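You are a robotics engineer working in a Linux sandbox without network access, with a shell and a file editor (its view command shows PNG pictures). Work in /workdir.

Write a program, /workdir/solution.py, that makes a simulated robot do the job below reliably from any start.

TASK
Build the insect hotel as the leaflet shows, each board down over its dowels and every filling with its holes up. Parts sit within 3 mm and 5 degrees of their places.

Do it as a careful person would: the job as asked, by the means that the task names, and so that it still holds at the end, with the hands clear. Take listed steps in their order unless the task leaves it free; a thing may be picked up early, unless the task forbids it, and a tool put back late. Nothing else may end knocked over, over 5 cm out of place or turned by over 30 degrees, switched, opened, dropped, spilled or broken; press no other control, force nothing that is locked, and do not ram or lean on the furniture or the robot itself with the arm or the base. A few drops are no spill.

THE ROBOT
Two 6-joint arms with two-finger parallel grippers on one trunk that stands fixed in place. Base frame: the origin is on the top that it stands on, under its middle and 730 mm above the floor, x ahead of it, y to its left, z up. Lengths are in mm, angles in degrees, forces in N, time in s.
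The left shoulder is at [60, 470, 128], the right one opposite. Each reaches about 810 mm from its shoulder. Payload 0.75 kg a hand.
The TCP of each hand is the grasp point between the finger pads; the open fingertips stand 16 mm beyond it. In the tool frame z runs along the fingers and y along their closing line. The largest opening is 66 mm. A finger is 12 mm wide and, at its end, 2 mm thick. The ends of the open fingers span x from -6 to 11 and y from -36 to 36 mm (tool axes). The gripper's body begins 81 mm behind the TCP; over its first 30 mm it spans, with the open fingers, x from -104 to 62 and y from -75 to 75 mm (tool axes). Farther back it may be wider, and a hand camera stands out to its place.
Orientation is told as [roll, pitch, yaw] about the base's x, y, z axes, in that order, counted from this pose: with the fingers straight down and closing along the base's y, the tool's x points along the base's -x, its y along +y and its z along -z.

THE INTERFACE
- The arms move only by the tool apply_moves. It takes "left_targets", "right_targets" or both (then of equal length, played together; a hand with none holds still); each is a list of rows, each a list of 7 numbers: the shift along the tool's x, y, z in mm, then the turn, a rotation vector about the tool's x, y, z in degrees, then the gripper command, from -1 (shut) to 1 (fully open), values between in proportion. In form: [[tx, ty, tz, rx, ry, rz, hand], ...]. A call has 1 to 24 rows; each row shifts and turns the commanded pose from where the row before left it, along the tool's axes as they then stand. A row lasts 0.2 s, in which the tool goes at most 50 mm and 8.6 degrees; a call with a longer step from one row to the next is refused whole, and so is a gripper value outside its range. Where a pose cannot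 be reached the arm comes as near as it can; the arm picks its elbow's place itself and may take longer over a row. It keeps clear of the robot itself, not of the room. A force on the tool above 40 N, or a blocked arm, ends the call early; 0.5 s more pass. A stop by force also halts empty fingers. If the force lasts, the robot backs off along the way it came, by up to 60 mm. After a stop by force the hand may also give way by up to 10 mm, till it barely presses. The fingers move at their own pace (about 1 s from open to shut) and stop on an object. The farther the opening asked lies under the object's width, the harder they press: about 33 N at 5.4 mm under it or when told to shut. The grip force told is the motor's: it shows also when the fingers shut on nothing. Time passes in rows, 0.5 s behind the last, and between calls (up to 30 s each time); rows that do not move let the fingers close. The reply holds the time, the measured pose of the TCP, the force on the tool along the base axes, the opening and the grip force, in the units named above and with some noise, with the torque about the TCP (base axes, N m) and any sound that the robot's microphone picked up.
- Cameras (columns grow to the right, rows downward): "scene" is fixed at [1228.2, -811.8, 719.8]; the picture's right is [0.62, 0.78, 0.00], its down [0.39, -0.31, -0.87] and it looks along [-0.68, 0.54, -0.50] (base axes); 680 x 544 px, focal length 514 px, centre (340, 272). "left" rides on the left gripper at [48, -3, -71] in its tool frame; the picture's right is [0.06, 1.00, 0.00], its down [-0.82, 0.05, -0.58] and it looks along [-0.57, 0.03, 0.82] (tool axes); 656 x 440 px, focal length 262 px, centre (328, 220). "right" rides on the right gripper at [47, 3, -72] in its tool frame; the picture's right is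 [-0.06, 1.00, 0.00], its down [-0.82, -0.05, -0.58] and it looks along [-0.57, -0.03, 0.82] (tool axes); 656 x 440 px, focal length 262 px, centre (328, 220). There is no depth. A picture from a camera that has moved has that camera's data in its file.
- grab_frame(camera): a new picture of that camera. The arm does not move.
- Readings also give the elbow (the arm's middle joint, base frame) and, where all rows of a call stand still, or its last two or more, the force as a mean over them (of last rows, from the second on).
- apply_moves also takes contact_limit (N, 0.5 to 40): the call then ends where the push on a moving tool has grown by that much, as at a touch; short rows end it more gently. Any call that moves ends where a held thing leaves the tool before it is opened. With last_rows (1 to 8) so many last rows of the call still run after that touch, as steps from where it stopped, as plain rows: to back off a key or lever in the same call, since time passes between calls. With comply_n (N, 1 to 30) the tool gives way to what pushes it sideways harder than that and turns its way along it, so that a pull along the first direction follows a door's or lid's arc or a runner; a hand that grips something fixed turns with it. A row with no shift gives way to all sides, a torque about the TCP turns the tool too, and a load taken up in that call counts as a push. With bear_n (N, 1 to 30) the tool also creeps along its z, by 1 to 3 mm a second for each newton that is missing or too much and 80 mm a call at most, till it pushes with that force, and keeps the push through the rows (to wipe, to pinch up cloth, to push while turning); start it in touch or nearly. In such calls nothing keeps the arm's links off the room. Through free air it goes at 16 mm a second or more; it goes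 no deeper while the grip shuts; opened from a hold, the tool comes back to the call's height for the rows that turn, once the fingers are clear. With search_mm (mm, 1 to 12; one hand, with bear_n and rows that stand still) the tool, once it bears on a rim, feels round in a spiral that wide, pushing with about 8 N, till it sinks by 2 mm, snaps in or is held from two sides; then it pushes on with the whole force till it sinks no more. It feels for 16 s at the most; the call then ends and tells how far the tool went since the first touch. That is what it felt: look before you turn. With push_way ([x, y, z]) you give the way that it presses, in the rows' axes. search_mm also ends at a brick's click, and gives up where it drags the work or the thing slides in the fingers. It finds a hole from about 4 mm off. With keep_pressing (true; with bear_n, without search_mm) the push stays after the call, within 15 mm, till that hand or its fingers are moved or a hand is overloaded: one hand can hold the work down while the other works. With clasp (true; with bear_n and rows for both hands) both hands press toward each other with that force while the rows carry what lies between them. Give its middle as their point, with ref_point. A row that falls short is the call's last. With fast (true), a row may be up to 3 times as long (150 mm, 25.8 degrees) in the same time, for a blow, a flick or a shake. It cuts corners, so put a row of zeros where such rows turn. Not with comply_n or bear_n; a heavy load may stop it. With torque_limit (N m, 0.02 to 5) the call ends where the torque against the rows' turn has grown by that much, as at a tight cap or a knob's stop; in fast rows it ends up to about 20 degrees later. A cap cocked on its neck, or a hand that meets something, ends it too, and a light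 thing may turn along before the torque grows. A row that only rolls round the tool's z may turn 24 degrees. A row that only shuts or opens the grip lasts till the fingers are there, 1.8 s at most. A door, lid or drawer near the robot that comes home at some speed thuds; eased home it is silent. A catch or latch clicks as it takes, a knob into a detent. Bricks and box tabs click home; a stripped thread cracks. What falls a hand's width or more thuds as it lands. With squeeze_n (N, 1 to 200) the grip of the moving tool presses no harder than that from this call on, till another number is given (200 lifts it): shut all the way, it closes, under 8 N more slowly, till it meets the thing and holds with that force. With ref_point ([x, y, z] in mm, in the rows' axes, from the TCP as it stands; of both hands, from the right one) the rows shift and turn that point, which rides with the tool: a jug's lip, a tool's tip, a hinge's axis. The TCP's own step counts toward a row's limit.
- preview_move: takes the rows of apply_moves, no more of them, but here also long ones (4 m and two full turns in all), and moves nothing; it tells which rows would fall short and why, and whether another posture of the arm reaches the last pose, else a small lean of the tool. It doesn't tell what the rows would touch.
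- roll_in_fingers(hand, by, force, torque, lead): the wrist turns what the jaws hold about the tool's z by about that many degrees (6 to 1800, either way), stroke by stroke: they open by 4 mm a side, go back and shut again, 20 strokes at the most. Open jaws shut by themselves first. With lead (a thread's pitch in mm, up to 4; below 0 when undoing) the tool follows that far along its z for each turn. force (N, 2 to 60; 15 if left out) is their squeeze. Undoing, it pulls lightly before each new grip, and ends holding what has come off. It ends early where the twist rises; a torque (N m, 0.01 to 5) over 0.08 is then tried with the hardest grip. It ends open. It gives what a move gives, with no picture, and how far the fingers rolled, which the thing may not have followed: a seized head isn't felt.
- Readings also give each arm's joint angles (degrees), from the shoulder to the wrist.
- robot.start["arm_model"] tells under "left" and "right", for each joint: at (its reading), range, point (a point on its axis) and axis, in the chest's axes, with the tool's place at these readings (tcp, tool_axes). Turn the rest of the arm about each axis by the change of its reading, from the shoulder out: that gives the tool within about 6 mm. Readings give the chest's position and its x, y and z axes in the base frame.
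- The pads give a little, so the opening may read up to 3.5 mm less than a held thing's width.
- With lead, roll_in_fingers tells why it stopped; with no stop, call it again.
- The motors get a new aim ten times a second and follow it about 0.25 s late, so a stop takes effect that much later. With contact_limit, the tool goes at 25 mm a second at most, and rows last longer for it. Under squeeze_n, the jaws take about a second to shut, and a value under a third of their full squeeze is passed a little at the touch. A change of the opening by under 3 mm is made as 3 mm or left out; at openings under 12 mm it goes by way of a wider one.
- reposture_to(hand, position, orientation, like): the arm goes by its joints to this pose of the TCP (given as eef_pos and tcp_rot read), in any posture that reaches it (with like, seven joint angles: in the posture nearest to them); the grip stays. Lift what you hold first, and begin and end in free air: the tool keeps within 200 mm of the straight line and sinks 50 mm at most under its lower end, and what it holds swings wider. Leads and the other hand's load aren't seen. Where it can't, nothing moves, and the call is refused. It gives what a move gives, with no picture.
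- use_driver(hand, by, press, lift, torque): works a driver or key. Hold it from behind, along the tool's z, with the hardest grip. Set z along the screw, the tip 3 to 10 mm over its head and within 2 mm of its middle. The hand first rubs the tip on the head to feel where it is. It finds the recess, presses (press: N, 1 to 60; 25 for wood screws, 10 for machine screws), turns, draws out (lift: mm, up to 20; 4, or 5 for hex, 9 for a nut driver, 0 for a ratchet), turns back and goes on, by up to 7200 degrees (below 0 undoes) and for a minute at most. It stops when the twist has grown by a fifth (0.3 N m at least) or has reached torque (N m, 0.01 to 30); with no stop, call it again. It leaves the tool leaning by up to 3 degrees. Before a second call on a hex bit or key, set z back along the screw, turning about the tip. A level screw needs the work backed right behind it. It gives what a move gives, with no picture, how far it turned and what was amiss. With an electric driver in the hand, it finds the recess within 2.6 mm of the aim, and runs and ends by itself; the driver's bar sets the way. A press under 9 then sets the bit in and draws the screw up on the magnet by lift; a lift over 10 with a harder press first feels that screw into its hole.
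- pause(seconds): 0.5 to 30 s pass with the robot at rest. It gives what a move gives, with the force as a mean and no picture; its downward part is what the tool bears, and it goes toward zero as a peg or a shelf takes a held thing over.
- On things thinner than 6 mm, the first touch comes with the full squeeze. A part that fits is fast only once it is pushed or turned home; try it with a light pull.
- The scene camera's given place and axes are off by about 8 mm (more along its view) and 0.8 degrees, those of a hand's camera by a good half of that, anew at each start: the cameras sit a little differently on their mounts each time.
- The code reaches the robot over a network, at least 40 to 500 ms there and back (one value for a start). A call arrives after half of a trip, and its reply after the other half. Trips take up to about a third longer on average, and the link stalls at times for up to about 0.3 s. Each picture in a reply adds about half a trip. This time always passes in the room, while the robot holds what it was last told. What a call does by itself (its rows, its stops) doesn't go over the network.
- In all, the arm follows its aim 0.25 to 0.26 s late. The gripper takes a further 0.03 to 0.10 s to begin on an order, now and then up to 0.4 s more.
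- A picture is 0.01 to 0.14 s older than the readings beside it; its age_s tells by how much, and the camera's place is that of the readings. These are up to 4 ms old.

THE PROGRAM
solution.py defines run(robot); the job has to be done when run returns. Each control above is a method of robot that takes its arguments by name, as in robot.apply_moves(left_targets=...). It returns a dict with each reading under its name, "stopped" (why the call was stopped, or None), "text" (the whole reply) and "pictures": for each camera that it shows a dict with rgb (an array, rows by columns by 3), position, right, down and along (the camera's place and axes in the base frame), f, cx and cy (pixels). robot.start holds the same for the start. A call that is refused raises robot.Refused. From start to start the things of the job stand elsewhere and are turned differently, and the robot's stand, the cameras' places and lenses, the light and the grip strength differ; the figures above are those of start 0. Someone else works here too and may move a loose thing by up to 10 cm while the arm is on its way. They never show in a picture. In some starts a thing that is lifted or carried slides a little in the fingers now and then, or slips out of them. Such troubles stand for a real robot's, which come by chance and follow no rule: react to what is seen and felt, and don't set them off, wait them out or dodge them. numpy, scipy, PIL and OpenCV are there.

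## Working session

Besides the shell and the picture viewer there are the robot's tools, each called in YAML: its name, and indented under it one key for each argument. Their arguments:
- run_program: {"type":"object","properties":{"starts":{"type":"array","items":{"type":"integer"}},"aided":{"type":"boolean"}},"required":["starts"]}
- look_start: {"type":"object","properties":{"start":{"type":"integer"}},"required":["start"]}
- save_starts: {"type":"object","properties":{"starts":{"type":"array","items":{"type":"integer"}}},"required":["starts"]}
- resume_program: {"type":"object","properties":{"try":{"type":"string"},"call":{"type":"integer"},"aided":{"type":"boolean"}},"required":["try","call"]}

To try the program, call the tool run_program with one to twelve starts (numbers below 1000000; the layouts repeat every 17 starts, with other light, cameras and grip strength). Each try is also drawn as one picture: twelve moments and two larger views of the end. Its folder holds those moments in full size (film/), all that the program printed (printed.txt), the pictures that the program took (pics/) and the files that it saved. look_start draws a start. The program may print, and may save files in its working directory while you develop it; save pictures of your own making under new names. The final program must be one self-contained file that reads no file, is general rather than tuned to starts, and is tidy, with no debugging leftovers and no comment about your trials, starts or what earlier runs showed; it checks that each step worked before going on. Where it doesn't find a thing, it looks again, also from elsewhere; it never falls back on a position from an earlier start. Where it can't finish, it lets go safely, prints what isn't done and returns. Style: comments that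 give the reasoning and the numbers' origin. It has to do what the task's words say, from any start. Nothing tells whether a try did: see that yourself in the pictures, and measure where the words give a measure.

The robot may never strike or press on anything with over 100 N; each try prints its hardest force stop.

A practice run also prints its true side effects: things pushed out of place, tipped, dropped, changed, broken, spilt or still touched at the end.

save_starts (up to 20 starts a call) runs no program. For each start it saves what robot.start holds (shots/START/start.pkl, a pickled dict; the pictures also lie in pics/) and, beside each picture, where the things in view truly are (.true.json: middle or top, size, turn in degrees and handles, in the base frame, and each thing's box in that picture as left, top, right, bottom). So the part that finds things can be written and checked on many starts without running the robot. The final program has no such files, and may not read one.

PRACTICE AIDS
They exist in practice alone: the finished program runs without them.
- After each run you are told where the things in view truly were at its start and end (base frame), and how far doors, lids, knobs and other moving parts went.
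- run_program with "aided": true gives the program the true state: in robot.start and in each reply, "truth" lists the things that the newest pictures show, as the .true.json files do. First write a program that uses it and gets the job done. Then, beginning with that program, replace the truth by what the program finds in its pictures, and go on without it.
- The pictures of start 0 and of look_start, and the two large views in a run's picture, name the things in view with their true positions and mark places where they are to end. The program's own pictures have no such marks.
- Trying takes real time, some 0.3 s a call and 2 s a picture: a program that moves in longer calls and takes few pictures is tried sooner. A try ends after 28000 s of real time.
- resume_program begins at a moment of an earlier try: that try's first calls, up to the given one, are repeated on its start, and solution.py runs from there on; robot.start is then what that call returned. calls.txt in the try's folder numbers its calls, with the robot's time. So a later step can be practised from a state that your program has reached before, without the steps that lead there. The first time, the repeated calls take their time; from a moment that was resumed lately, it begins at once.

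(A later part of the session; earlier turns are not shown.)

```bash
cd /workdir; cat src/60_job.py
```

```text
# ---------------------------------------------------------------------------------------------
# The job
# ---------------------------------------------------------------------------------------------

STUCK = 4000        # a cost beyond that of any drag: half of what a place costs where the work can't go on


class Job:
    def __init__(self, robot):
        self.robot = robot
        self.left, self.right = Arm(robot, 'left'), Arm(robot, 'right')
        self.arm = self.right       # the arm at work; the other one is parked
        self.hotel = self.leaflet = None
        self.mats, self.loose = [], []
        self.places = []            # of the two mats, and where the hotel stood at first
        self.bench = None           # the corners of what is known to be bench top
        self.built = []             # the parts that are in place, posed in the hotel's frame
        self.todo = list(range(len(GOALS)))
        self.lost = None            # where a part was last before it went missing
        self.leaflet_home = None    # set while the leaflet is pushed aside
        self.failures = 0           # of the step at hand
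        self.pecks = 0              # how often the part at hand has missed its place

    def scene(self, *without):
        things = [self.hotel, self.leaflet, POST, *self.mats, *self.loose]
        return [thing for thing in things if thing and thing not in without]

    def middle(self):
        return place(self.hotel.T, MIDDLE)

    # --- Getting to know the bench ---

    def high(self, arm, heading, radius=400):
        """A pose above everything on the bench, with the upper arm upright."""
        return tool(SHOULDER[arm.side] * [1, 1, 0] + rot('Z', heading) @ (radius, 0, 315), heading, -4)

    def park(self, arm):
        T = self.high(arm, 15 if arm is self.left else -15, 330)
        if norm(arm.T[:3, 3] - T[:3, 3]) > 50:
            arm.travel(T, self.scene(), rest=0)

    def use(self, arm):
        self.park(self.left if arm is self.right else self.right)
        self.arm = arm

    def sight(self, arm, shot):
        """The hotel as one picture shows it, in the form that calibrate takes."""
        view = arm.view(*shot)
        fit = refit(self.hotel, [view], self.scene(), (8, 8, 8, 2, 2, 2)) if self.hotel else find_base(view, (450, 0))
        if fit.share > 0.5 and fit.count > (100 if self.hotel else 300):
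            return arm, shot[1], inv(view.T) @ fit.T, fit.info
        return None

    def prepare(self):
        """Finds the back board, learns from it how arms and cameras truly stand, and maps the bench."""
        arms, shots, sightings = [self.right, self.left], [], []
        self.hotel = self.leaflet = None
        for arm in arms:
            arm.offsets = np.zeros(6)
            arm.rise(max(1, 330 - arm.T[2, 3]))
            for aside in np.array((0, -14, 14, -28, 28)) + wrap(5 * self.failures, 14):
                arm.travel(self.high(arm, arm.heading((450, 0)) + aside, 400 + wrap(37 * self.failures, 100)), [POST])
                shots.append((arm, arm.snap()))
                arm.fingers = fit_fingers(shots[-1][1][0], MOUNT[arm.side], arm.opening)
                arm.mount = inv(arm.fingers.T)
                arm.balance = colour_cast([arm.view(*shots[-1][1])])
                sighting = self.sight(*shots[-1])
                if sighting:
                    sightings.append(sighting)
                    break
            else:
                raise Trouble('the back board is not to be seen')
            self.park(arm)
        self.hotel = Thing(BARE, calibrate(arms, sightings, arm.pose_at(sighting[1]) @ arm.mount @ sighting[2]), 'hotel')
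        picture = self.robot.grab_frame(camera='scene')['pictures']['scene']
        room = View(picture, camera_pose(picture), colour_cast([View(picture, camera_pose(picture))], self.hotel))
        views = [arm.view(*shot) for arm, shot in shots]
        T, score = find_leaflet(views + [room], pose(self.middle() - 170 * X), 300, 90)
        self.leaflet = Thing(LEAFLET, T, 'leaflet')
        for arm in arms[::-1]:
            # Views that differ in distance, direction and wrist angles tell the joints' offsets apart.
            for distance, swing, tilt, spin in ((330, 40, 10, 0), (200, 50, 25, 0), (170, 0, 35, 25), (200, -50, 25, 0),
                                                (330, -40, 10, 0), (300, 0, 40, -25)):
                T = arm.vantage(self.middle(), distance, self.scene() + self.clutter(), swing, tilt, spin)
                if T is not None:
                    arm.travel(T, self.scene() + self.clutter())
                    shots.append((arm, arm.snap()))
                    sightings += filter(None, [self.sight(*shots[-1])])
            # In the mean of the pictures the fingers stand out against an even ground.
            pictures = [shot[0] for owner, shot in shots if owner is arm]
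            mean = dict(pictures[0], rgb=np.mean([picture['rgb'] for picture in pictures], 0))
            arm.fingers = fit_fingers(mean, MOUNT[arm.side], arm.opening)
            self.hotel.T = calibrate(arms, sightings, self.hotel.T)
            arm.balance = colour_cast([arm.view(*shot) for owner, shot in shots if owner is arm], self.hotel)
            if sum(owner is arm for owner, *_ in sightings) < 4:
                raise Trouble(f'the {arm.side} camera sees the back board too seldom')
            if arm is self.left:
                self.park(arm)
        views = [arm.view(*shot) for arm, shot in shots]
        self.places = spot_mats(views + [room], self.middle())
        self.leaflet.T = find_leaflet(views, self.leaflet.T, *((60, 6) if score > 12 else (300, 90)))[0]
        return True

    def clutter(self):
        """Stands in for parts that have not been found yet: none is higher than this slab."""
        return [Thing(Shape([prism(rectangle(2000, 2000), 0, 70, 'bench', step=2000)]), flat(0, 0, 0))]

    def missing(self, kinds):
        counts = Counter(GOALS[n][0] for n in self.todo if GOALS[n][0] in kinds)
        return counts - Counter(part.kind for part in self.loose)

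    def search(self, centre, kinds, mat=None):
        """Looks over the bench round a place, from ever more sides, till no part of these kinds is missing."""
        arm, views = min(self.left, self.right, key=lambda arm: norm(centre - SHOULDER[arm.side])), []
        self.use(arm)
        looks = [(-60, 110, -15), (-60, -110, 15), (70, -100, -30), (70, 100, 30), (-130, 0, 0), (140, 0, 0),
                 (0, 190, 40), (0, -190, -40), (-20, 30, 70), (-20, -30, -70)]
        for count, (beyond, aside, swing) in enumerate(looks, 1):
            target = centre * [1, 1, 0] + rot('Z', arm.heading(centre)) @ (beyond, aside, 30)
            T = arm.vantage(target, 330 if count < 9 else 250, self.scene() + self.clutter(), swing)
            if T is not None:
                arm.travel(T, self.scene() + self.clutter())
                views.append(arm.look())
            if count < 4 or count % 2 or not views:
                continue
            if mat is not None and (found := find_mat(views, centre, mat)):
                self.mats.append(found)
                mat, centre = None, found.T[:3, 3]
            for thing in self.mats:
                # The mats lie loose and may have been pushed.
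                fit = refit(thing, views, self.scene(), (6, 6, 0.1, 0.01, 0.01, 2))
                if fit.share > 0.4 and fit.count > 100:
                    thing.T = fit.T
            # More pictures may tell better, so all parts there are read anew.
            near = [part for part in self.loose if part.kind in kinds and norm(part.T[:3, 3] - centre) < 260]
            self.loose = [part for part in self.loose if part not in near]
            stances = [stance for stance in STANCES if stance.upright or stance.kind not in BOARDS or count > 6]
            for part in survey(views, self.missing(kinds), self.scene(), centre, 270, stances) + near:
                if self.missing(kinds)[part.kind] and all(overlap(part, other) < 4 for other in self.loose):
                    reading = Reading(part.kind, part.T, views, self.scene())
                    if reading.count < 25 or reading.share > 0.5:
                        self.loose.append(part)
            for kind in self.missing(kinds) if count > 4 and mat is None else ():
                self.loose += filter(None, [rummage(views, kind, self.scene(), centre)])
            if not self.missing(kinds):
                break
        for part in self.loose:
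            # Reeds look alike at both ends. A bundle that has toppled off the mat lies with its top outward.
            if part.kind == 'reeds' and part.T[2, 2] < 0.5 and part.T[:3, 2] @ (part.T[:3, 3] - self.places[1]) < 0:
                part.T = part.T @ flips('reeds')[0]

    def explore(self):
        """Finds the parts on their mats."""
        self.mats, self.places[2:] = [], [self.middle()]
        self.search(self.places[0], BOARDS, RACK)
        self.search(self.places[1], SIZES.keys() - BOARDS.keys(), TRAY)
        self.measure_bench()
        return True

    def measure_bench(self):
        """The two mats lie along the bench, which reaches at least as far as things and arms stand on it."""
        points = np.concatenate([place(thing.T, thing.shape.solids[0].points)[:, :2] for thing in self.scene()]
                                + [circle(100, 12, shoulder[:2]) for shoulder in SHOULDER.values()])
        axes = rot('Z', bearing(self.places[1] - self.places[0]))[:2, :2]
        self.bench = np.array(list(itertools.product(*np.sort(points @ axes, 0)[[0, -1]].T))) @ axes.T

    def find(self, kind):
        """Searches for a missing part: where the parts stood, at the hotel, then all round."""
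        ring = [centre + np.r_[way, 0] for centre in self.places[:2] for way in circle(220, 4)]
        mats = self.places[:2] if kind in BOARDS else self.places[1::-1]
        for centre in mats + [self.middle()] + ring:
            self.search(centre, SIZES)
            if any(part.kind == kind for part in self.loose):
                return
        raise Trouble(f'no {kind} is to be found')

    def locate(self, thing):
        """Finds the hotel or the leaflet anew."""
        centre = place(thing.T, thing.shape.solids[0].centre)
        for arm, distance, swing in itertools.product((self.arm, self.left, self.right), (300, 420), (0, 35, -35)):
            T = arm.vantage(centre, distance + 100 * (thing is self.leaflet), self.scene() + self.clutter(), swing)
            if T is None or self.arm.held:
                continue
            self.use(arm)
            arm.gap = WIDE
            arm.travel(T, self.scene() + self.clutter())
            if thing is self.leaflet:
                T, score = find_leaflet([arm.look()], thing.T, 130, 21)
                found = score > 12
            else:
                fit = hunt(thing, arm.look(), self.scene())
                T, found = fit.T, fit.share > 0.5 and fit.count > 40
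            if found:
                thing.T = T
                return
        raise Trouble(f'the {thing.kind} is not to be found')

    # --- Taking and putting down ---

    def confirm(self, arm, part):
        """Looks at a part from either side, where it shows better than from over it; tells whether it is there."""
        views = self.side_views(arm, place(part.T, part.shape.solids[0].centre), 210, self.scene(), 45)
        fit = refit(part, views, self.scene(), leeway(part.T, 5, 2.5, 8), 2, 0.4)
        if fit.share < 0.55 or fit.count < 25 or self.clashes(part, fit.T):
            return False
        part.T, part.faint = fit.T, True
        return True

    def forget(self, part):
        self.loose.remove(part)
        self.lost = part.T[:3, 3]

    def clashes(self, thing, T):
        return any(overlap(Thing(thing.shape, T), other) > 4.5 for other in self.loose if other is not thing)

    def review(self, arm, thing, neighbours):
        """Measures a thing, and if asked those next to it, from where the hand is now."""
        view = arm.look()
        if thing is self.leaflet:
            thing.T = find_leaflet([view], thing.T, 100, 6)[0]
            return
        lean = 0.7 if thing.kind not in SIZES or thing.kind in BOARDS and thing.T[2, 2] > 0.995 else 2.5
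        fit = refit(thing, [view], self.scene(), leeway(thing.T, 4, lean, 3), 2, 0.4 * (thing in self.loose))
        if fit.count < 20 or fit.share < 0.45 and thing.faint:
            return
        if fit.share < 0.45 or self.clashes(thing, fit.T):
            if thing in self.loose and (thing.faint or not self.confirm(arm, thing)):
                self.forget(thing)
            raise Trouble(f'the {thing.kind} does not show where it was')
        thing.T = fit.T
        if thing in self.loose:
            T = righted(Reading(thing.kind, fit.T, [view], self.scene(thing)), [view], self.scene(thing)).thing.T
            if T[:3, 2] @ fit.T[:3, 2] < 0.5:
                thing.T = T
                raise Trouble(f'the {thing.kind} has its holes elsewhere')
        for other in self.loose if neighbours else ():
            if other is not thing and norm(other.T[:3, 3] - thing.T[:3, 3]) < 110:
                fit = Fit(other, [view], self.scene(), leeway(other.T, 4, 1, 2))
                if fit.share > 0.6 and fit.count > 30:
                    other.T = fit.T

    def seize(self, arm, thing, grip, width, skew=np.eye(4)):
        """Shuts the fingers on a thing, with the tool at this pose in the thing's frame."""
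        self.use(arm)
        T, way = thing.T @ grip @ skew, way_out(thing.T @ grip)
        # Where there is room, the fingers open wider.
        wide = min(open_for(width) + 24, WIDE)
        roomy = thing in self.loose and arm.clearance(arm.joints_for(T), self.scene(thing), wide) > 8
        arm.gap = wide if roomy else open_for(width)
        top = max((place(thing.T, solid.points) @ way).max() for solid in thing.shape.solids)
        over = min(top - place(T, TIP) @ way, 35) + 8
        for far in (True, False):
            T = arm.above(T, over + 12 + 18 * far, way)
            # The camera looks ahead of the fingers, so for a wider view the hand draws back along them.
            options = [nudged(T, np.r_[-40 * Z, 0, 0, 0]), arm.above(T, 35)] * far + [T]
            arm.travel(next((T for T in options if arm.reaches(T, 4) and arm.clearance(arm.joints_for(T), self.scene()) > 10), T),
                       self.scene())
            self.review(arm, thing, far)
            T = thing.T @ grip @ skew
            if not arm.reaches(T, 6) or arm.clearance(arm.joints_for(T), self.scene()) < -2.5:
                raise Trouble(f'the {thing.kind} needs another grip')
        arm.settle(arm.above(T, over, way), *((1.2, 3) if arm.gap > width + 5 else (0.4, 5)))
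        arm.slide(T, 8, tie=0.5)
        if arm.T[2, 3] < T[2, 3] + 7:
            arm.settle(T, 1.5, 2)
        if arm.T[2, 3] > T[2, 3] + 5:
            raise Trouble(f'a finger came down on something at the {thing.kind}')
< truncated lines 270-622 >
...')
        _, length, h, arm = best
        self.seize(arm, thing, holds[h], widths[h])
        hold, lead, opening = inv(thing.T) @ arm.T, np.zeros(6), arm.opening
        # The arm is soft, so it is led further by what it lags; it bears down a little, so as to lift nothing.
        for first in [*range(1, length, 2), length - 1]:
            poses = [shifted(T, (thing.T - path[0])[2, 3] * Z - Z) @ hold for T in path[first:min(first + 2, length)]]
            arm.follow([arm.joints_for(twisted(T, lead)) for T in poses], tie=0)
            lag = twist_to(arm.T, poses[-1])
            lead = np.clip(lead + 0.6 * lag * [1, 1, 0, 0, 0, 1], -30, 30)
            # A thing that twists in the fingers changes their opening; it is then taken anew.
            if abs(arm.opening - opening) > 1.2 or norm(lag[:2]) > 25:
                length = 0
                break
        end = arm.T @ inv(hold)
        thing.T = flat(*end[:2, 3], bearing(end[:, 0]), thing.T[2, 3])
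        self.let_go(arm)
        arm.rise(70, way_out(arm.T))
        self.locate(thing)
        return length == len(path)

    def route(self, thing, bound, exact=None):
        """The path to the pose that costs least, the way there included; None if it does not pay to move.

        bound gives a least cost for many poses at once, and exact the true cost of one.
        """
        others = self.scene(thing)
        if thing is self.hotel and self.leaflet_home is not None:
            others.append(Thing(LEAFLET, self.leaflet_home))
        outline, centre = (BASE_OUTLINE, MIDDLE) if thing is self.hotel else (np.array(FOOTPRINT), np.array([-95, 0, 0]))
        # Two round dowels carry little torque, so turning is left till there is a wall to hold.
        turning = 14 if self.built else 350
        poses, costs, before = Floor(place(thing.T, centre), self.bench, others, 45).routes(thing.T, outline, turning)
        ends = np.isfinite(costs)
        here = np.flatnonzero(ends & (before < 0))[0]
        totals = np.full(len(costs), np.inf)
        totals[ends] = costs[ends] + bound(poses[ends])
        best = (costs[here] + exact(poses[here]) if exact else totals[here]) - 120, here
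        marks = poses[:, :2] @ np.c_[outline[:2], (0, 0), (1, 1)].T
        for count in range(400):
            end = totals.argmin()
            # The search goes on for longer while no pose has served at all.
            if totals[end] >= best[0] - 30 or count > 60 and best[0] < STUCK:
                break
            best = min(best, (costs[end] + exact(poses[end]) if exact else totals[end], end))
            totals[norm(marks - marks[end], axis=1).sum(1) < 45] = np.inf
        path = [best[1]]
        while before[path[-1]] >= 0:
            path.append(before[path[-1]])
        if len(path) == 1:
            return None
        # The grid's steps are smoothed by a running mean.
        steps = np.c_[poses[path[::-1], :2] @ np.r_[centre, 1], np.unwrap(bearing(poses[path[::-1], :, 0].T), period=360)]
        steps[1:-1] = (steps[:-2] + steps[1:-1] + steps[2:]) / 3
        return np.array([flat(*step, thing.T[2, 3]) @ pose(-centre) for step in steps])

    def hotel_route(self, arm):
        """Where to drag the hotel so that this arm can put in as many as may be of the next parts."""
        numbers = [n for n in self.todo if (n < len(WALLS)) == (self.todo[0] < len(WALLS))]
        shoulder, things = SHOULDER[arm.side] * [1, 1, 0], self.scene(self.hotel)

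        def total(costs):
            stuck = np.maximum.accumulate(np.isinf(costs))
            return np.where(stuck, 250, 4 * costs).sum(0) + 2 * STUCK * stuck[0]

        def farther(poses):
            """A drag ends up to 12 mm short."""
            poses = poses.copy()
            poses[..., :3, 3] += 12 * unit(poses[..., :3, 3] - shoulder)
            return poses

        def bound(poses):
            # Only the distance from the shoulder and the turn against that direction matter.
            away = poses[:, :3, 3] - shoulder
            polar = np.c_[norm(away, axis=1) / 8, wrap(bearing(poses[:, :, 0].T) - bearing(away.T)) / 7.5].round()
            _, first, index = np.unique(polar, axis=0, return_index=True, return_inverse=True)
            costs = []
            for n in numbers:
                kind, goal = GOALS[n]
                fit = fitting_grips(n)
                strain = put_strain(arm, kind, farther(poses[first])[:, None] @ goal @ GRIPS[kind].T[fit])
                costs.append((strain + GRIPS[kind].cost[fit]).min(1))
            return total(np.array(costs))[index.ravel()]

        def exact(T):
            # It also ends some degrees off, which the place has to allow for.
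            ends = [farther(T), *(twisted(T, np.r_[0, 0, 0, 0, 0, yaw], place(T, MIDDLE)) for yaw in (-6, 6))]
            return np.mean([total(np.array([(put_costs(arm, n, end, things) + GRIPS[GOALS[n][0]].cost).min() for n in numbers]))
                            for end in ([T] if np.allclose(T, self.hotel.T) else ends)])

        return self.route(self.hotel, bound, exact)

    def bring_hotel(self):
        path = self.hotel_route(self.worker())
        return path is None or self.drag(self.hotel, path, hotel_handles(self.built))

    def leaflet_route(self):
        """Where to push the leaflet if it stands in the way of the left upper arm, which lies low when it reaches far."""
        shoulder = SHOULDER['left'][:2]
        ways = unit([point[:2] - shoulder for point in [self.places[2]] + [part.T[:3, 3] for part in self.loose]])
        arm = np.concatenate([shoulder + reach * ways for reach in range(100, 341, 40)])
        edge = np.array([np.r_[y * Y + 300 * LEAN, 1] for y in range(-210, 211, 35)])

        def room(poses):
            return KDTree(arm).query(np.swapaxes(poses[..., :2, :] @ edge.T, -1, -2))[0].min(-1)

        if room(self.leaflet.T) < 45:
            return self.route(self.leaflet, lambda poses: 30 * np.maximum(95 - room(poses), 0))
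        return None

    def clear_leaflet(self):
        path = self.leaflet_route()
        if path is not None:
            self.leaflet_home = self.leaflet.T if self.leaflet_home is None else self.leaflet_home
            self.drag(self.leaflet, path, leaflet_handles())
        return path is None

    def return_leaflet(self):
        def astray(poses):
            corners = np.c_[FOOTPRINT, np.zeros(4), np.ones(4)].T
            return norm((poses - self.leaflet_home)[..., :2, :] @ corners, axis=-2).max(-1)

        if self.leaflet_home is None or astray(self.leaflet.T) < 28:
            self.leaflet_home = None
            return True
        path = self.route(self.leaflet, lambda poses: 30 * astray(poses))
        if path is None:
            raise Trouble('the way back is barred for the leaflet')
        self.drag(self.leaflet, path, leaflet_handles())
        return False

    # --- The steps ---

    def jitter(self, count):
        """After a failure the costs are shaken, so that the next try goes another way."""
        return np.random.default_rng(self.failures).uniform(0, 8 * self.failures, count)

    def worker(self):
        """The boards stand on the robot's right, the fillings on its left."""
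        return self.right if len(self.built) < len(WALLS) else self.left

    def planner(self, arm, part, goal, at_goal, *without):
        return Planner(arm, part, goal, at_goal, self.rests(arm, part), self.scene(part, *without), self.jitter)

    def next_move(self, arm):
        """The best move towards the next goal, or None if the part has only been stirred."""
        n = self.todo[0]
        kind, goal = GOALS[n]
        if self.failures % 4 == 3 or np.isinf(put_costs(arm, n, self.hotel.T, self.scene(self.hotel))).all():
            self.bring_hotel()
        at_goal = put_costs(arm, n, self.hotel.T, self.scene(self.hotel))
        if np.isinf(at_goal).all():
            raise Trouble(f'the place of the {kind} is out of reach')
        parts = [part for part in self.loose if part.kind == kind]
        # One that is stuck in the hotel has to come out before another goes in.
        parts = [part for part in parts if self.on_hotel(part)] or parts
        at_goal += self.jitter(len(at_goal))
        moves = list(filter(None, (self.planner(arm, part, self.hotel.T @ goal, at_goal).first_move() for part in parts)))
        return min(moves, key=lambda move: move.cost) if moves else self.make_way(parts[self.failures % len(parts)])

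    def on_hotel(self, part):
        return depth_in([self.hotel], place(part.T, part.shape.edges[:, 0]) * [1, 1, 0] + THICK / 2 * Z).max() > 3

    def move_aside(self, part, *without):
        """A move by either arm that puts a part down somewhere else, as if these things were not there; or None."""
        anyhow = np.zeros(len(GRIPS[part.kind].T))
        arms = sorted((self.left, self.right), key=lambda arm: arm is not self.worker())
        return next(filter(None, (self.planner(arm, part, np.eye(4), anyhow, *without).cheapest(part.T, 1) for arm in arms)), None)

    def make_way(self, part):
        """For a part that is hard to get at, a move of it or of a neighbour that hinders. Failing that, it is stirred."""
        self.failures += 1
        move = self.move_aside(part)
        near = sorted(self.loose, key=lambda other: norm(other.T[:3, 3] - part.T[:3, 3]))[5:0:-1]
        if not move and self.move_aside(part, *near):
            for other in near:
                rest = [thing for thing in near if thing is not other]
                near = rest if self.move_aside(part, *rest) else near
            move = next(filter(None, map(self.move_aside, near)), None)
        return move or self.stir(part)

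    def stir(self, part):
        """Draws a part some way towards free room and easy reach, with the shut fingertips on top of it."""
        centre = place(part.T, part.shape.solids[0].centre)
        arm = min(self.left, self.right, key=lambda arm: norm(centre - SHOULDER[arm.side]))
        others = [thing for thing in self.scene(part) if thing.kind != 'mat']
        steps = np.pad(circle(50, 16), ((0, 0), (0, 1)))
        costs = self.jitter(16) + 0.5 * abs(norm(centre + steps - SHOULDER[arm.side], axis=1) - 430)
        for share in (0.2, 0.6, 1):
            costs += [max(overlap(Thing(part.shape, shifted(part.T, share * step)), o) for o in others) for step in steps]
        step = steps[costs.argmin()]
        self.use(arm)
        if self.confirm(arm, part):
            line = place(part.T, part.shape.solids[0].centre) + np.outer(range(80), Z)
            self.poke(arm, line[depth_in([part], line) < 0][0], step - 2 * Z, unit(step) - 4 * Z)
        self.forget(part)

    def advance(self):
        """Makes one move towards the next goal; tells whether its part is built in."""
        kind, arm = GOALS[self.todo[0]][0], self.worker()
        if kind not in BOARDS:
            # Of like fillings the farthest comes first.
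            like = [n for n in self.todo if GOALS[n][0] == kind]
            self.todo[:len(like)] = sorted(like, key=lambda n: -norm((self.hotel.T @ GOALS[n][1])[:3, 3] - SHOULDER[arm.side]))
        if self.lost is not None and norm((self.lost - self.middle())[:2]) < 150:
            # What has slipped out of the fingers over the hotel may have fallen into its place.
            self.use(arm)
            if self.check(arm, Thing(SHAPES[kind], GOALS[self.todo[0]][1], kind), 0.62):
                return True
        if self.lost is not None:
            self.search(self.lost, SIZES)
            self.lost = None
        if not any(part.kind == kind for part in self.loose):
            self.find(kind)
        move = self.next_move(arm)
        if not move:
            return False
        self.take(move.arm, move.part, move.grip, move.skew)
        if move.last:
            self.insert(arm, inv(self.hotel.T) @ move.T)
        else:
            self.set_down(move.arm, move.T)
        return move.last

    def lay_aside(self, arm):
        """Puts the held part down at a free spot, upright if that can be done."""
        rests = self.rests(arm, arm.held)
        holds = rests @ inv(arm.held.T)
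        costs = rest_costs(arm, rests, holds) + self.jitter(len(rests))
        for n in np.argsort(costs)[:np.isfinite(costs).sum()]:
            if arm.clearance(arm.joints_for(holds[n]), self.scene()) > 1:
                return self.set_down(arm, rests[n])
        raise Trouble('there is nowhere to put the part down')

    def free_hand(self):
        """Gets the hand empty and well above everything."""
        arm = self.arm
        if arm.held and arm.opening < abs(arm.held.T[1, :3]) @ SIZES[arm.held.kind] / 2:
            arm.held, self.lost = None, arm.T[:3, 3]
        if not arm.held and arm.gap == 0:
            self.let_go(arm)
        if arm.T[2, 3] < 190:
            arm.rise(190 - arm.T[2, 3])
        if arm.held:
            self.lay_aside(arm)
        arm.gap = WIDE
        return True

    def recover(self):
        self.free_hand()
        if self.places:
            self.locate(self.hotel)

    def persist(self, step):
        """Repeats a step till it tells that it is done; after trouble, from a clean state."""
        self.failures, self.pecks, trouble = 0, 0, None
        for _ in range(24):
            try:
                if trouble:
                    self.recover()
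                trouble = None
                if step():
                    return
            except SETBACKS as error:
                print(f'Setback with {len(self.built)} parts built in: {error}')
                self.failures, trouble = self.failures + 1, error
        raise trouble or Trouble('the step does not come to an end')

    def build(self):
        if self.bench is None:
            self.persist(self.prepare)
            self.persist(self.explore)
        while len(self.built) < len(GOALS):
            if len(self.built) == len(WALLS):
                self.persist(self.clear_leaflet)
            if len(self.built) in (0, 1, len(WALLS)):
                self.persist(self.bring_hotel)
            self.persist(self.advance)
        self.persist(self.inspect)

    def finish(self):
        """Frees the hands, puts the leaflet back and parks the arms; gives what could not be done."""
        faults = []
        for step in (self.free_hand, self.return_leaflet, self.withdraw):
            try:
                self.persist(step)
            except SETBACKS as error:
                faults.append(f'{step.__name__.replace("_", " ")}: {error}')
        return faults

    def withdraw(self):
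        self.park(self.left)
        self.park(self.right)
        return True


def run(robot):
    job, faults = Job(robot), []
    try:
        job.build()
    except SETBACKS as error:
        faults.append(f'{error}; not built in: {", ".join(GOALS[n][0] for n in job.todo) or "none"}')
    faults += job.finish()
    print('Not done: ' + '; '.join(faults) if faults else 'The insect hotel is built.')
```

```bash
cd /workdir; sed -n 268,625p src/60_job.py
```

```text
        if arm.T[2, 3] > T[2, 3] + 5:
            raise Trouble(f'a finger came down on something at the {thing.kind}')
        # Reeds in a card sleeve are not to be crushed.
        arm.grip(0, squeeze_n=18 if thing.kind == 'reeds' else 200)
        if not max(width - 4.5, 1.5) < arm.opening < width + 3:
            if thing.faint:
                self.forget(thing)
            raise Trouble(f'the fingers missed the {thing.kind}')

    def take(self, arm, part, g, k):
        grips = GRIPS[part.kind]
        self.seize(arm, part, grips.T[g], grips.width[g], SKEWED[k])
        # The fingers centre and square the part; only the misses in their own plane remain.
        miss = offset(part.T @ grips.T[g] @ SKEWED[k], arm.T) * [1, 0, 1, 0, 1, 0]
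        self.loose.remove(part)
        arm.held = Thing(IN_HAND[part.kind], inv(nudged(grips.T[g], miss)), part.kind)
        arm.rise(90)

    def watch(self, arm, spread):
        """Measures how the held part lies in the fingers; gives the picture, the part as it shows, and how well."""
        view, held = arm.look(), arm.held
        # It can slide and swing between the pads, but hardly move across them.
        normal, fits = abs(held.T[1, :3]), []
        for swing in (0, 10, -10, 20, -20, 32, -32):
            part = Thing(held.shape, arm.T @ twisted(held.T, np.r_[0, 0, 0, swing * Y], TIP - 7 * Z), held.kind)
            fit = refit(part, [view], self.scene(), spread * np.r_[3 - 2 * normal, 1 + 3 * normal], 3 / spread, 0.4)
            fits.append((fit.worth - 4 * bool(swing), fit))
            if fits[0][1].share > (0.8 if spread == 1 else 0.6):
                break
        fit = max(fits, key=lambda f: f[0])[1]
        part.T, held.T = fit.T, inv(arm.T) @ fit.T
        return view, part, fit.share > 0.4 or fit.count < 25

    def let_go(self, arm):
        arm.relax()
        arm.grip(min(WIDE, arm.opening + 10))
        arm.held = None

    def rests(self, arm, part):
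        """Poses in which a part can be put down, at some free and level places within easy reach."""
        floor = Floor(SHOULDER[arm.side], self.bench, [thing for thing in self.scene(part) if thing.kind != 'mat'], 5)
        on_mat = np.zeros(floor.room.shape, np.uint8)
        for mat in self.mats:
            floor.paint(on_mat, place(mat.T, mat.shape.foot))
        room = np.minimum(floor.room - 22, np.maximum(floor.distance(on_mat), floor.distance(1 - on_mat)) - 10)
        points = np.dstack([floor.plan.xy, MAT * on_mat])
        # Pine shows better against a mat than against the bench.
        worth = np.minimum(floor.room, 120) + 2 * np.minimum(room - SIZES[part.kind].max() / 2, 0) + 50 * on_mat
        worth -= 0.2 * abs(norm(points - SHOULDER[arm.side] * [1, 1, 0], axis=2) - 450) + 0.08 * norm(points - self.middle(), axis=2)
        # Beside the trunk the arm would be in its own way.
        worth[(room < 25) | (norm(points, axis=2) < 270) | (points[..., 0] < 60)] = -np.inf
        rests, outline = [], SHAPES[part.kind].edges[::4, 0]
        for _ in range(5):
            x, y, z = points[np.unravel_index(worth.argmax(), worth.shape)]
            rests += [flat(x, y, yaw, z) @ rest for stance in STANCES if stance.kind == part.kind and np.isfinite(worth.max())
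                      for rest in stance.rests for yaw in range(0, 360, 20)]
            worth[norm(floor.plan.xy - (x, y), axis=2) < 90] = -np.inf
        return np.reshape([T for T in rests if sample(room, floor.plan.cells(place(T, outline))).min() > 0], (-1, 4, 4))

    def set_down(self, arm, T):
        """Puts the held part down on the bench at this pose."""
        arm.travel(arm.above(T @ inv(arm.held.T), 70), self.scene())
        self.watch(arm, 1)
        arm.slide(shifted(T, 17 * Z) @ inv(arm.held.T))
        arm.settle(shifted(T, 15 * Z) @ inv(arm.held.T), 1.5, 2)
        arm.sink(32)
        part = Thing(SHAPES[arm.held.kind], shifted(T, [0, 0, (arm.T @ arm.held.T)[2, 3] - T[2, 3]]), arm.held.kind)
        self.let_go(arm)
        self.loose.append(part)
        arm.rise(80, unit(Z - arm.T[:3, 2]))

    # --- Building ---

    def entry(self, kind, goal):
        """The small shift at which a part passes its neighbours with the most room, and how high they are."""
        edges = SHAPES[kind].edges[:, 0]
        rim = place(goal, np.r_[edges[edges[:, 2] < 1], SHAPES[kind].foot]) + 40 * Z
        near = [part for part in self.built if depth_in([part], rim).max() > -7]
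        shifts = np.pad(Plan((0, 0), 4, 0.25).xy.reshape(-1, 1, 2), ((0, 0), (0, 0), (0, 1)))
        crowding = 0.03 * norm(shifts[:, 0], axis=1)
        for part in near:
            crowding += np.exp(depth_in([part], (rim + shifts).reshape(-1, 3)).reshape(len(shifts), -1).max(1) / 1.2)
        return shifts[crowding.argmin(), 0], max([SIZES[part.kind][2] for part in near], default=0)

    def track(self, view, hiding, anew=True):
        """Places the hotel by a picture in which these things may hide some of it.

        While the arm keeps its posture, the hotel can only slide; that helps where little of it shows.
        """
        things = self.scene() + hiding
        fit = refit(self.hotel, [view], things, (2, 2, 1.5, 0.4, 0.4, 0.7) if anew else (1.5, 1.5, 0.12, 0.06, 0.06, 0.6))
        if fit.share < 0.6:
            other = hunt(self.hotel, view, things)
            if other.share * min(other.count, fit.count) > (fit.share + 0.08) * fit.count:
                fit = other
        if fit.share < 0.3:
            raise Trouble('the hotel is not where it was')
        self.hotel.T = fit.T

    def aim(self, arm, touched=False, anew=False):
        """Measures the held part and the hotel in one picture; gives the height of the part's foot over the floor."""
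        view, part, seen = self.watch(arm, 1 if touched or anew else 0.2)
        if not seen:
            raise Trouble(f'the {part.kind} does not show in the fingers as it should')
        if anew:
            options = [np.eye(4), *flips(part.kind)]
            holes = np.array([hole_worth(Thing(SHAPES[part.kind], part.T @ flip), [view], []) for flip in options])
            if holes[0] <= 0 and holes.max() > holes[0] + 4:
                arm.held.T = arm.held.T @ options[holes.argmax()]
                raise Trouble(f'the {part.kind} has its holes elsewhere')
        self.track(view, [part], anew)
        return place(inv(self.hotel.T) @ part.T, part.shape.foot)[:, 2].max() - THICK

    def holding(self, arm, T, shift=0):
        """The tool pose that brings the held part to this pose in the hotel's frame."""
        return self.hotel.T @ shifted(T, shift * np.ones(3)) @ inv(arm.held.T)

    def hover(self, arm, T, touched):
        """Takes the held part to a pose in the hotel's frame and measures anew; tells whether it got about there."""
        arm.slide(self.holding(arm, T))
        self.aim(arm, touched)
        foot = arm.held.shape.foot
        return norm(place(arm.T @ arm.held.T, foot) - place(self.hotel.T @ T, foot), axis=1).max() < 9

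    def peck(self, arm, T, top, bottom):
        """Lowers the held part upright. The arm scatters by about as much as the fit allows, so it may take some tries."""
        for attempt in range(7):
            if not self.hover(arm, shifted(T, (top + 2) * Z), attempt > 0):
                break
            # A foot that is hidden may be measured 2 mm off, so further tries spread out like a sunflower's seeds.
            feel = rot('Z', 137.5 * self.pecks) @ X * 0.4 * math.sqrt(max(self.pecks % 28 - 2, 0))
            arm.settle(self.holding(arm, T, top * Z + feel), 0.4, 4)
            if arm.sink(top - bottom, attempt) and self.aim(arm, touched=True) < bottom + 6:
                return True
            self.pecks += 1
        return False

    def guide(self, arm, goal):
        """The way to the walls that can guide the held part in, and its pose when it touches them.

        That works best towards the robot, so in a cell that place is kept free till the last.
        """
        kind, shoulder = arm.held.kind, place(inv(self.hotel.T), SHOULDER[arm.side]) * [1, 1, 0]
        if kind == 'log':
            return 1.4 * Y, shifted(goal, 2.5 * Y)
        if kind in BOARDS:
            way = goal[:3, 0] * np.sign(goal[:3, 0] @ shoulder)
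            return way, shifted(goal, way)
        cell = 33 * np.sign(goal[:3, 3]) * [1, 1, 0]
        free = [GOALS[n][1][:3, 3] for n in self.todo if GOALS[n][0] == kind and norm(GOALS[n][1][:3, 3] - cell) < 27]
        spot = min(free, key=lambda spot: norm(spot - shoulder))
        way = np.sign(spot - cell + 0.001 * (shoulder - cell)) * [1, 1, 0]
        return way, shifted(goal, spot - goal[:3, 3] + 0.5 * way)

    def lean_in(self, arm, goal, rim):
        """Starts the held part between walls of this height that leave it about a millimetre to spare.

        It dips in with one corner, is drawn against the walls there and rights itself as it goes down.
        """
        way, start = self.guide(arm, goal)
        foot = place(start, arm.held.shape.foot)
        corner, outward = foot[(foot @ way).argmax()], self.hotel.T[:3, :3] @ way

        def at(height, lean, twist):
            T = twisted(start, np.r_[(rim + height) * Z - 2.5 * way, lean * np.cross(Z, way)], corner)
            return twisted(T, np.r_[0, 0, 0, 0, 0, twist])

        # Leaning away from the robot takes more reach than there may be.
        lean = next((lean for lean in (3.5, 2) if arm.reaches(self.holding(arm, at(6, lean, 0)), 2)), 0.7)
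        # A little wriggling of the wrist finds the right turn for what is square.
        square = arm.held.kind in ('block', 'brick')
        wriggles = 1.5 * square * np.outer((0, 0, 0, 0, 1, 1, -1, -1, 1, 1, -1, -1, 0), np.eye(6)[5])
        for attempt, twist in enumerate(square * np.array((0, 0, 0.8, -0.8))):
            if not self.hover(arm, at(6, lean, twist), attempt > 0):
                break
            arm.settle(self.holding(arm, at(2, lean, twist)), 0.8, 3)
            arm.sink(max((arm.T - self.holding(arm, at(-3.5, lean, twist)))[2, 3], 1))
            path = np.array([arm.joints_for(self.holding(arm, at(-3 - 1.2 * k, lean * (1 - k / 11.7), twist)))
                             for k in (0, 0, *range(11))])
            # The hotel would slide at some 1.5 N.
            arm.follow(path - path[0] + arm.q + arm.veer(3.2 * outward) + wriggles, rest=2, tie=0, push=0.3 * outward)
            if self.aim(arm, touched=True) < rim - 8:
                return True
            arm.relax()
        return False

    def start_in(self, arm, goal):
        """Lowers the held part past its neighbours' rims, and a board then over its dowels; tells whether it went."""
        kind, lift = arm.held.kind, let_go_height(arm.held.kind)
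        hover = arm.above(self.holding(arm, goal, lift * Z), 86 - lift)
        # From a little further back the camera sees much more of the hotel.
        back = shifted(hover, -45 * unit(hover[:3, 0] * [-1, -1, 0]))
        arm.travel(back if arm.reaches(back) else hover, self.scene())
        self.aim(arm, anew=True)
        end = self.holding(arm, goal, lift * Z)
        if not arm.reaches(end, 7) or arm.clearance(arm.joints_for(end), [self.hotel], arm.opening + 8) < -1.5:
            raise Trouble(f'the {kind} has slid too far in the fingers')
        arm.follow(arm.line(arm.T, arm.above(end, 78 - lift), 20), rest=0)
        aside, rim = self.entry(kind, goal)
        if kind in BETWEEN:
            passed = self.lean_in(arm, goal, rim)
        else:
            passed = not rim or self.peck(arm, shifted(goal, aside), rim + 3, 42)
        return passed and (kind not in BOARDS or self.peck(arm, goal, THICK + 3, 3))

    def insert(self, arm, goal):
        """Puts the held part into the hotel. What won't go in is lifted out and measured afresh."""
        kind = arm.held.kind
        for _ in range(3):
            if self.start_in(arm, goal):
                break
            arm.relax()
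            arm.rise(max(95 - (arm.T @ arm.held.T)[2, 3], 1))
        else:
            raise Trouble(f'the {kind} does not go in')
        lift = let_go_height(kind)
        while lift and arm.clearance(arm.joints_for(self.holding(arm, goal, (lift - 2) * Z)), [self.hotel], arm.opening + 10) > 0.5:
            lift -= 2
        # Bricks and reeds are pushed against their walls, to leave room for the next.
        corner = np.sign(goal[:3, 3] - 33 * np.sign(goal[:3, 3])) * [1, 1, 0] * (kind in ('brick', 'reeds'))
        if corner.any():
            arm.slide(self.holding(arm, goal, (lift + 12) * Z - corner), 6, tie=0)
        way = self.hotel.T[:3, :3] @ corner
        path = arm.line(arm.T, self.holding(arm, goal, (lift - 1.5) * Z), 6)
        arm.follow(path + arm.veer(1.5 * way), rest=2, tie=0, push=0.2 * way)
        self.let_go(arm)
        arm.rise(55)
        arm.gap = WIDE
        self.lost = self.middle()
        if not self.check(arm, Thing(SHAPES[kind], goal, kind), 0.5):
            raise Trouble(f'the {kind} is not in its place')

    def side_views(self, arm, target, distance, things, angle):
        """Two views of a point, from either side so that heights tell."""
        views = []
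        for swing in (angle, -angle):
            T = arm.vantage(target, distance, things, swing, 18)
            if T is not None:
                arm.travel(T, things)
                views.append(arm.look())
        return views

    def look_into(self, arm, point, distance, hiding, angle=55):
        """Side views of a point of the hotel, posed in its frame."""
        others = [Thing(part.shape, self.hotel.T @ part.T) for part in hiding]
        views = self.side_views(arm, place(self.hotel.T, point), distance, self.scene() + others, angle)
        for view in views:
            self.track(view, [Thing(part.shape, self.hotel.T @ part.T) for part in hiding])
            view.T = inv(self.hotel.T) @ view.T
        return views

    def measure(self, part, views):
        """Fits a part that is in the hotel; gives the fit, how far the part stands proud, and where it does."""
        rest = Thing(hotel_shape([other for other in self.built if other is not part]), np.eye(4))
        fit = refit(Thing(BUILT_IN[part.kind], part.T, part.kind), views, [rest], (1.5, 1.5, 5, 1, 1, 1.5), 2,
                    0.4 * bool(BUILT_IN[part.kind].solids))
        top = place(fit.T, SHAPES[part.kind].foot * 0.6 + SIZES[part.kind][2] * Z)
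        proud = top[:, 2] - THICK - SIZES[part.kind][2]
        return fit, proud.max(), place(self.hotel.T, top[proud > proud.max() - 1.5].mean(0))

    def check(self, arm, part, share):
        """Tells whether at least this share of a part shows in its place; if so, sees that it sits and counts it as built."""
        # The log's dark bark hardly shows against the shade in the gable.
        share *= 0.65 if part.kind == 'log' else 1
        for push in (5, 12, 20, None):
            for distance, angle in ((170, 55), (135, 25)):
                fit, proud, point = self.measure(part, self.look_into(arm, place(part.T, 50 * Z), distance, [part], angle))
                off = (place(fit.T, 35 * Z) - place(part.T, 35 * Z)) * [1, 1, 0]
                if fit.share > share + 0.05 and fit.count > 20 and norm(off) < 6:
                    break
            if fit.share < share or fit.count < 20:
                return False
            astray = part.kind == 'log' and abs(off[0]) > 1.8 and push
            if proud < 2 and norm(off) < 6 and not astray:
                break
            if push is None or norm(off) > 6:
                self.loose.append(Thing(part.shape, self.hotel.T @ fit.T, part.kind))
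                raise Trouble(f'the {part.kind} does not sit')
            if proud < 2:
                self.centre_log(arm, Thing(part.shape, self.hotel.T @ fit.T), off)
            else:
                self.poke(arm, point + 10 * Z, -10 * Z, -push * Z)
        if part.kind not in BOARDS:
            part.T = flat(*place(fit.T, 40 * Z)[:2], bearing(fit.T[:, 0]), THICK)
        self.built.append(part)
        self.todo.pop(0)
        self.hotel.shape, self.lost = hotel_shape(self.built), None
        return True

    def pointing(self, arm, point):
        """A tool pose in which the shut fingertips are at this point and the hand is clear of the hotel."""
        options = [(swing, tilt) for swing in range(-90, 91, 30) for tilt in range(0, 50, 5)]
        poses = np.array([tool(point, arm.heading(point) + swing, tilt) for swing, tilt in options])
        costs = arm.strain(poses) + arm.strain(shifted(poses, 30 * Z)) + abs(np.array(options)) @ (0.05, 0.2)
        for n in np.flatnonzero(np.isfinite(costs)):
            q = arm.joints_for(poses[n])
            costs[n] += 20 * max(4 - arm.clearance(q, self.scene(), 0), 0)
            costs[n] += np.inf if arm.clearances(q, [self.leaflet, POST], 0)[1:].min() < 10 else 0
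        if np.isinf(costs).all():
            raise Trouble('the fingertips cannot get there')
        return poses[costs.argmin()]

    def poke(self, arm, point, step, push, aside=np.zeros(3)):
        """Comes down to a point with the shut fingers and goes on by a step, or a little aside, pushing with a force."""
        T, arm.gap = self.pointing(arm, point), 0
        arm.travel(shifted(T, 30 * Z), self.scene())
        arm.slide(shifted(T, 3 * Z), 8)
        arm.settle(T, 1, 2)
        arm.follow(arm.line(arm.T, shifted(T, step), 5) + arm.veer(aside), rest=4, tie=0, push=push)
        arm.relax()
        arm.rise(50)
        arm.gap = WIDE

    def centre_log(self, arm, log, off):
        """Pushes the log out of one of the gable's two sharp corners, where alone it can be over 3 mm off."""
        corner = self.hotel.T[:3, :3] @ unit((np.sign(off[0]), -0.41, 0))
        point = place(log.T, 44 * Z) + 39 * corner
        gap = -depth_in([log], place(self.pointing(arm, point), hand_points(0))).max()
        self.poke(arm, point, 0 * Z, -0.3 * corner, -(gap + norm(off)) * corner)

    def inspect(self):
        """Looks the finished hotel over and presses down what has come up; tells whether all sits."""
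        self.use(self.worker())
        views = self.look_into(self.arm, MIDDLE + 50 * Z, 200, [])
        for part in self.built:
            fit, proud, point = self.measure(part, views)
            if fit.share > 0.6 and proud > 2.5:
                self.poke(self.arm, point + 10 * Z, -10 * Z, -12 * Z)
                return False
        return True

    # --- Dragging ---

    def drag(self, thing, path, handles):
        """Drags a thing along as much of a path as one grip allows; tells whether that was all of it."""
        def roomy(arm, T):
            poses = T, arm.above(T, 45, way_out(T))
            return all(arm.clearance(arm.joints_for(T), self.scene(thing), 43) > 10 for T in poses)

        holds, widths, costs = map(np.array, zip(*handles))
        costs = costs + self.jitter(len(costs))
        options, best = [], (np.inf,)
        for arm in (self.left, self.right):
            strain = arm.strain(path[:, None] @ holds, -1)
            for h, length in enumerate(np.isfinite(strain).cumprod(0).sum(0)):
                if length > 1:
                    options.append((costs[h] + strain[:length, h].max() - 30 * length, length, h, arm))
        for cost, length, h, arm in sorted(options, key=lambda option: option[0])[:150]:
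            for clear in range(length + 1) if cost < best[0] else ():
                if clear == length or not roomy(arm, path[clear] @ holds[h]):
                    if clear > 1:
                        best = min(best, (cost + 30 * (length - clear), clear, h, arm), key=lambda option: option[0])
                    break
        if len(best) == 1:
            raise Trouble(f'the {thing.kind} has no handle within reach')
        _, length, h, arm = best
        self.seize(arm, thing, holds[h], widths[h])
        hold, lead, opening = inv(thing.T) @ arm.T, np.zeros(6), arm.opening
```

```bash
cd /workdir; for x in "35_parts.py 156" "40_find.py 322" "45_sift.py 75" "55_plan.py 27" "55_plan.py 148" "55_plan.py 150" "60_job.py 316" "60_job.py 484" "60_job.py 789"; do set -- $x; echo "--- $1:$2"; sed -n "$(($2-1)),$(($2+1))p" src/$1; done; cat w/ed.py; cat w/mk.sh
```

```text
--- 35_parts.py:156
        else:
            self.rests = [rest @ flat(0, 0, yaw) for yaw in range(0, 360, 360 if kind in ROUND else 90 if kind == 'block' else 180)]

--- 40_find.py:322
            for view, (white, wood) in zip(views, maps):
                (inner, depth), (outer, _) = (view.project(spots + place(flat(0, 0, yaw), points + k * inward)) for k in (gap, -gap))
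                votes = sample(white, inner) * sample(wood, outer) - 0.5 * sample(wood, inner)
--- 45_sift.py:75
    def scores(R, t, marks, slack):
        some = edges[random.permutation(len(edges))[:marks] if kind in ROUND else np.linspace(0, len(edges) - 1, marks, dtype=int)]
        inner, R = np.float32(0.75 * some[::marks // 8, 0]), np.float32(R)
--- 55_plan.py:27
            middle = pose(size[2] / 2 * Z, R)
            for tilt, x in itertools.product(range(-180, 180, 10), (0, 20 - length / 2, length / 2 - 20)[:1 + 2 * (length > 100)]):
                way = rot('Y', -tilt) @ -Z
--- 55_plan.py:148
        g, k = np.nonzero(np.isfinite(totals))
        few = np.reshape([both_fingers(FINGER[::13], open_for(width)) for width in grips.width[g]], (len(g), 2 * len(FINGER[::13]), 3))
        few = few @ np.swapaxes(picks[g, k, :3, :3], 1, 2) + picks[g, k, None, :3, 3]
--- 55_plan.py:150
        few = few @ np.swapaxes(picks[g, k, :3, :3], 1, 2) + picks[g, k, None, :3, 3]
        totals[g, k] += np.where(depth_in(self.things + [part], few.reshape(-1, 3), 1).reshape(few.shape[:2]).max(1) > 0, np.inf, 0)
        for g, k in zip(*np.unravel_index(np.argsort(totals, None)[:500], totals.shape)):
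--- 60_job.py:316
        worth = np.minimum(floor.room, 120) + 2 * np.minimum(room - SIZES[part.kind].max() / 2, 0) + 50 * on_mat
        worth -= 0.2 * abs(norm(points - SHOULDER[arm.side] * [1, 1, 0], axis=2) - 450) + 0.08 * norm(points - self.middle(), axis=2)
        # Beside the trunk the arm would be in its own way.
--- 60_job.py:484
        lift = let_go_height(kind)
        while lift and arm.clearance(arm.joints_for(self.holding(arm, goal, (lift - 2) * Z)), [self.hotel], arm.opening + 10) > 0.5:
            lift -= 2
--- 60_job.py:789
        arms = sorted((self.left, self.right), key=lambda arm: arm is not self.worker())
        return next(filter(None, (self.planner(arm, part, np.eye(4), anyhow, *without).cheapest(part.T, 1) for arm in arms)), None)

def sub(f,a,b):
    f='/workdir/src/'+{'J':'60_job','P':'55_plan','M':'50_move','F':'40_find','V':'30_vision','K':'35_parts','A':'20_arm','G':'10_geom'}.get(f,f)+'.py'
    s=open(f).read();assert s.count(a)==1,(f,s.count(a),a);open(f,'w').write(s.replace(a,b))
def between(f,a,b,new):
    f='/workdir/src/'+{'J':'60_job','P':'55_plan','M':'50_move','F':'40_find','V':'30_vision','K':'35_parts','A':'20_arm','G':'10_geom'}.get(f,f)+'.py'
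    s=open(f).read();assert s.count(a)==1,(f,s.count(a),a);i=s.index(a);j=s.index(b,i+1) if b else len(s);open(f,'w').write(s[:i]+new+s[j:])
#!/bin/bash
# mk.sh experiment.py [checkpoint] [upto]
cd /workdir; cat src/*.py w/dev.py $1 > solution.py; echo "RESUME='/workdir/$2';UPTO=${3:-99};MAXT=${4:-2}" >> solution.py; python3 -m py_compile solution.py && echo ok
```

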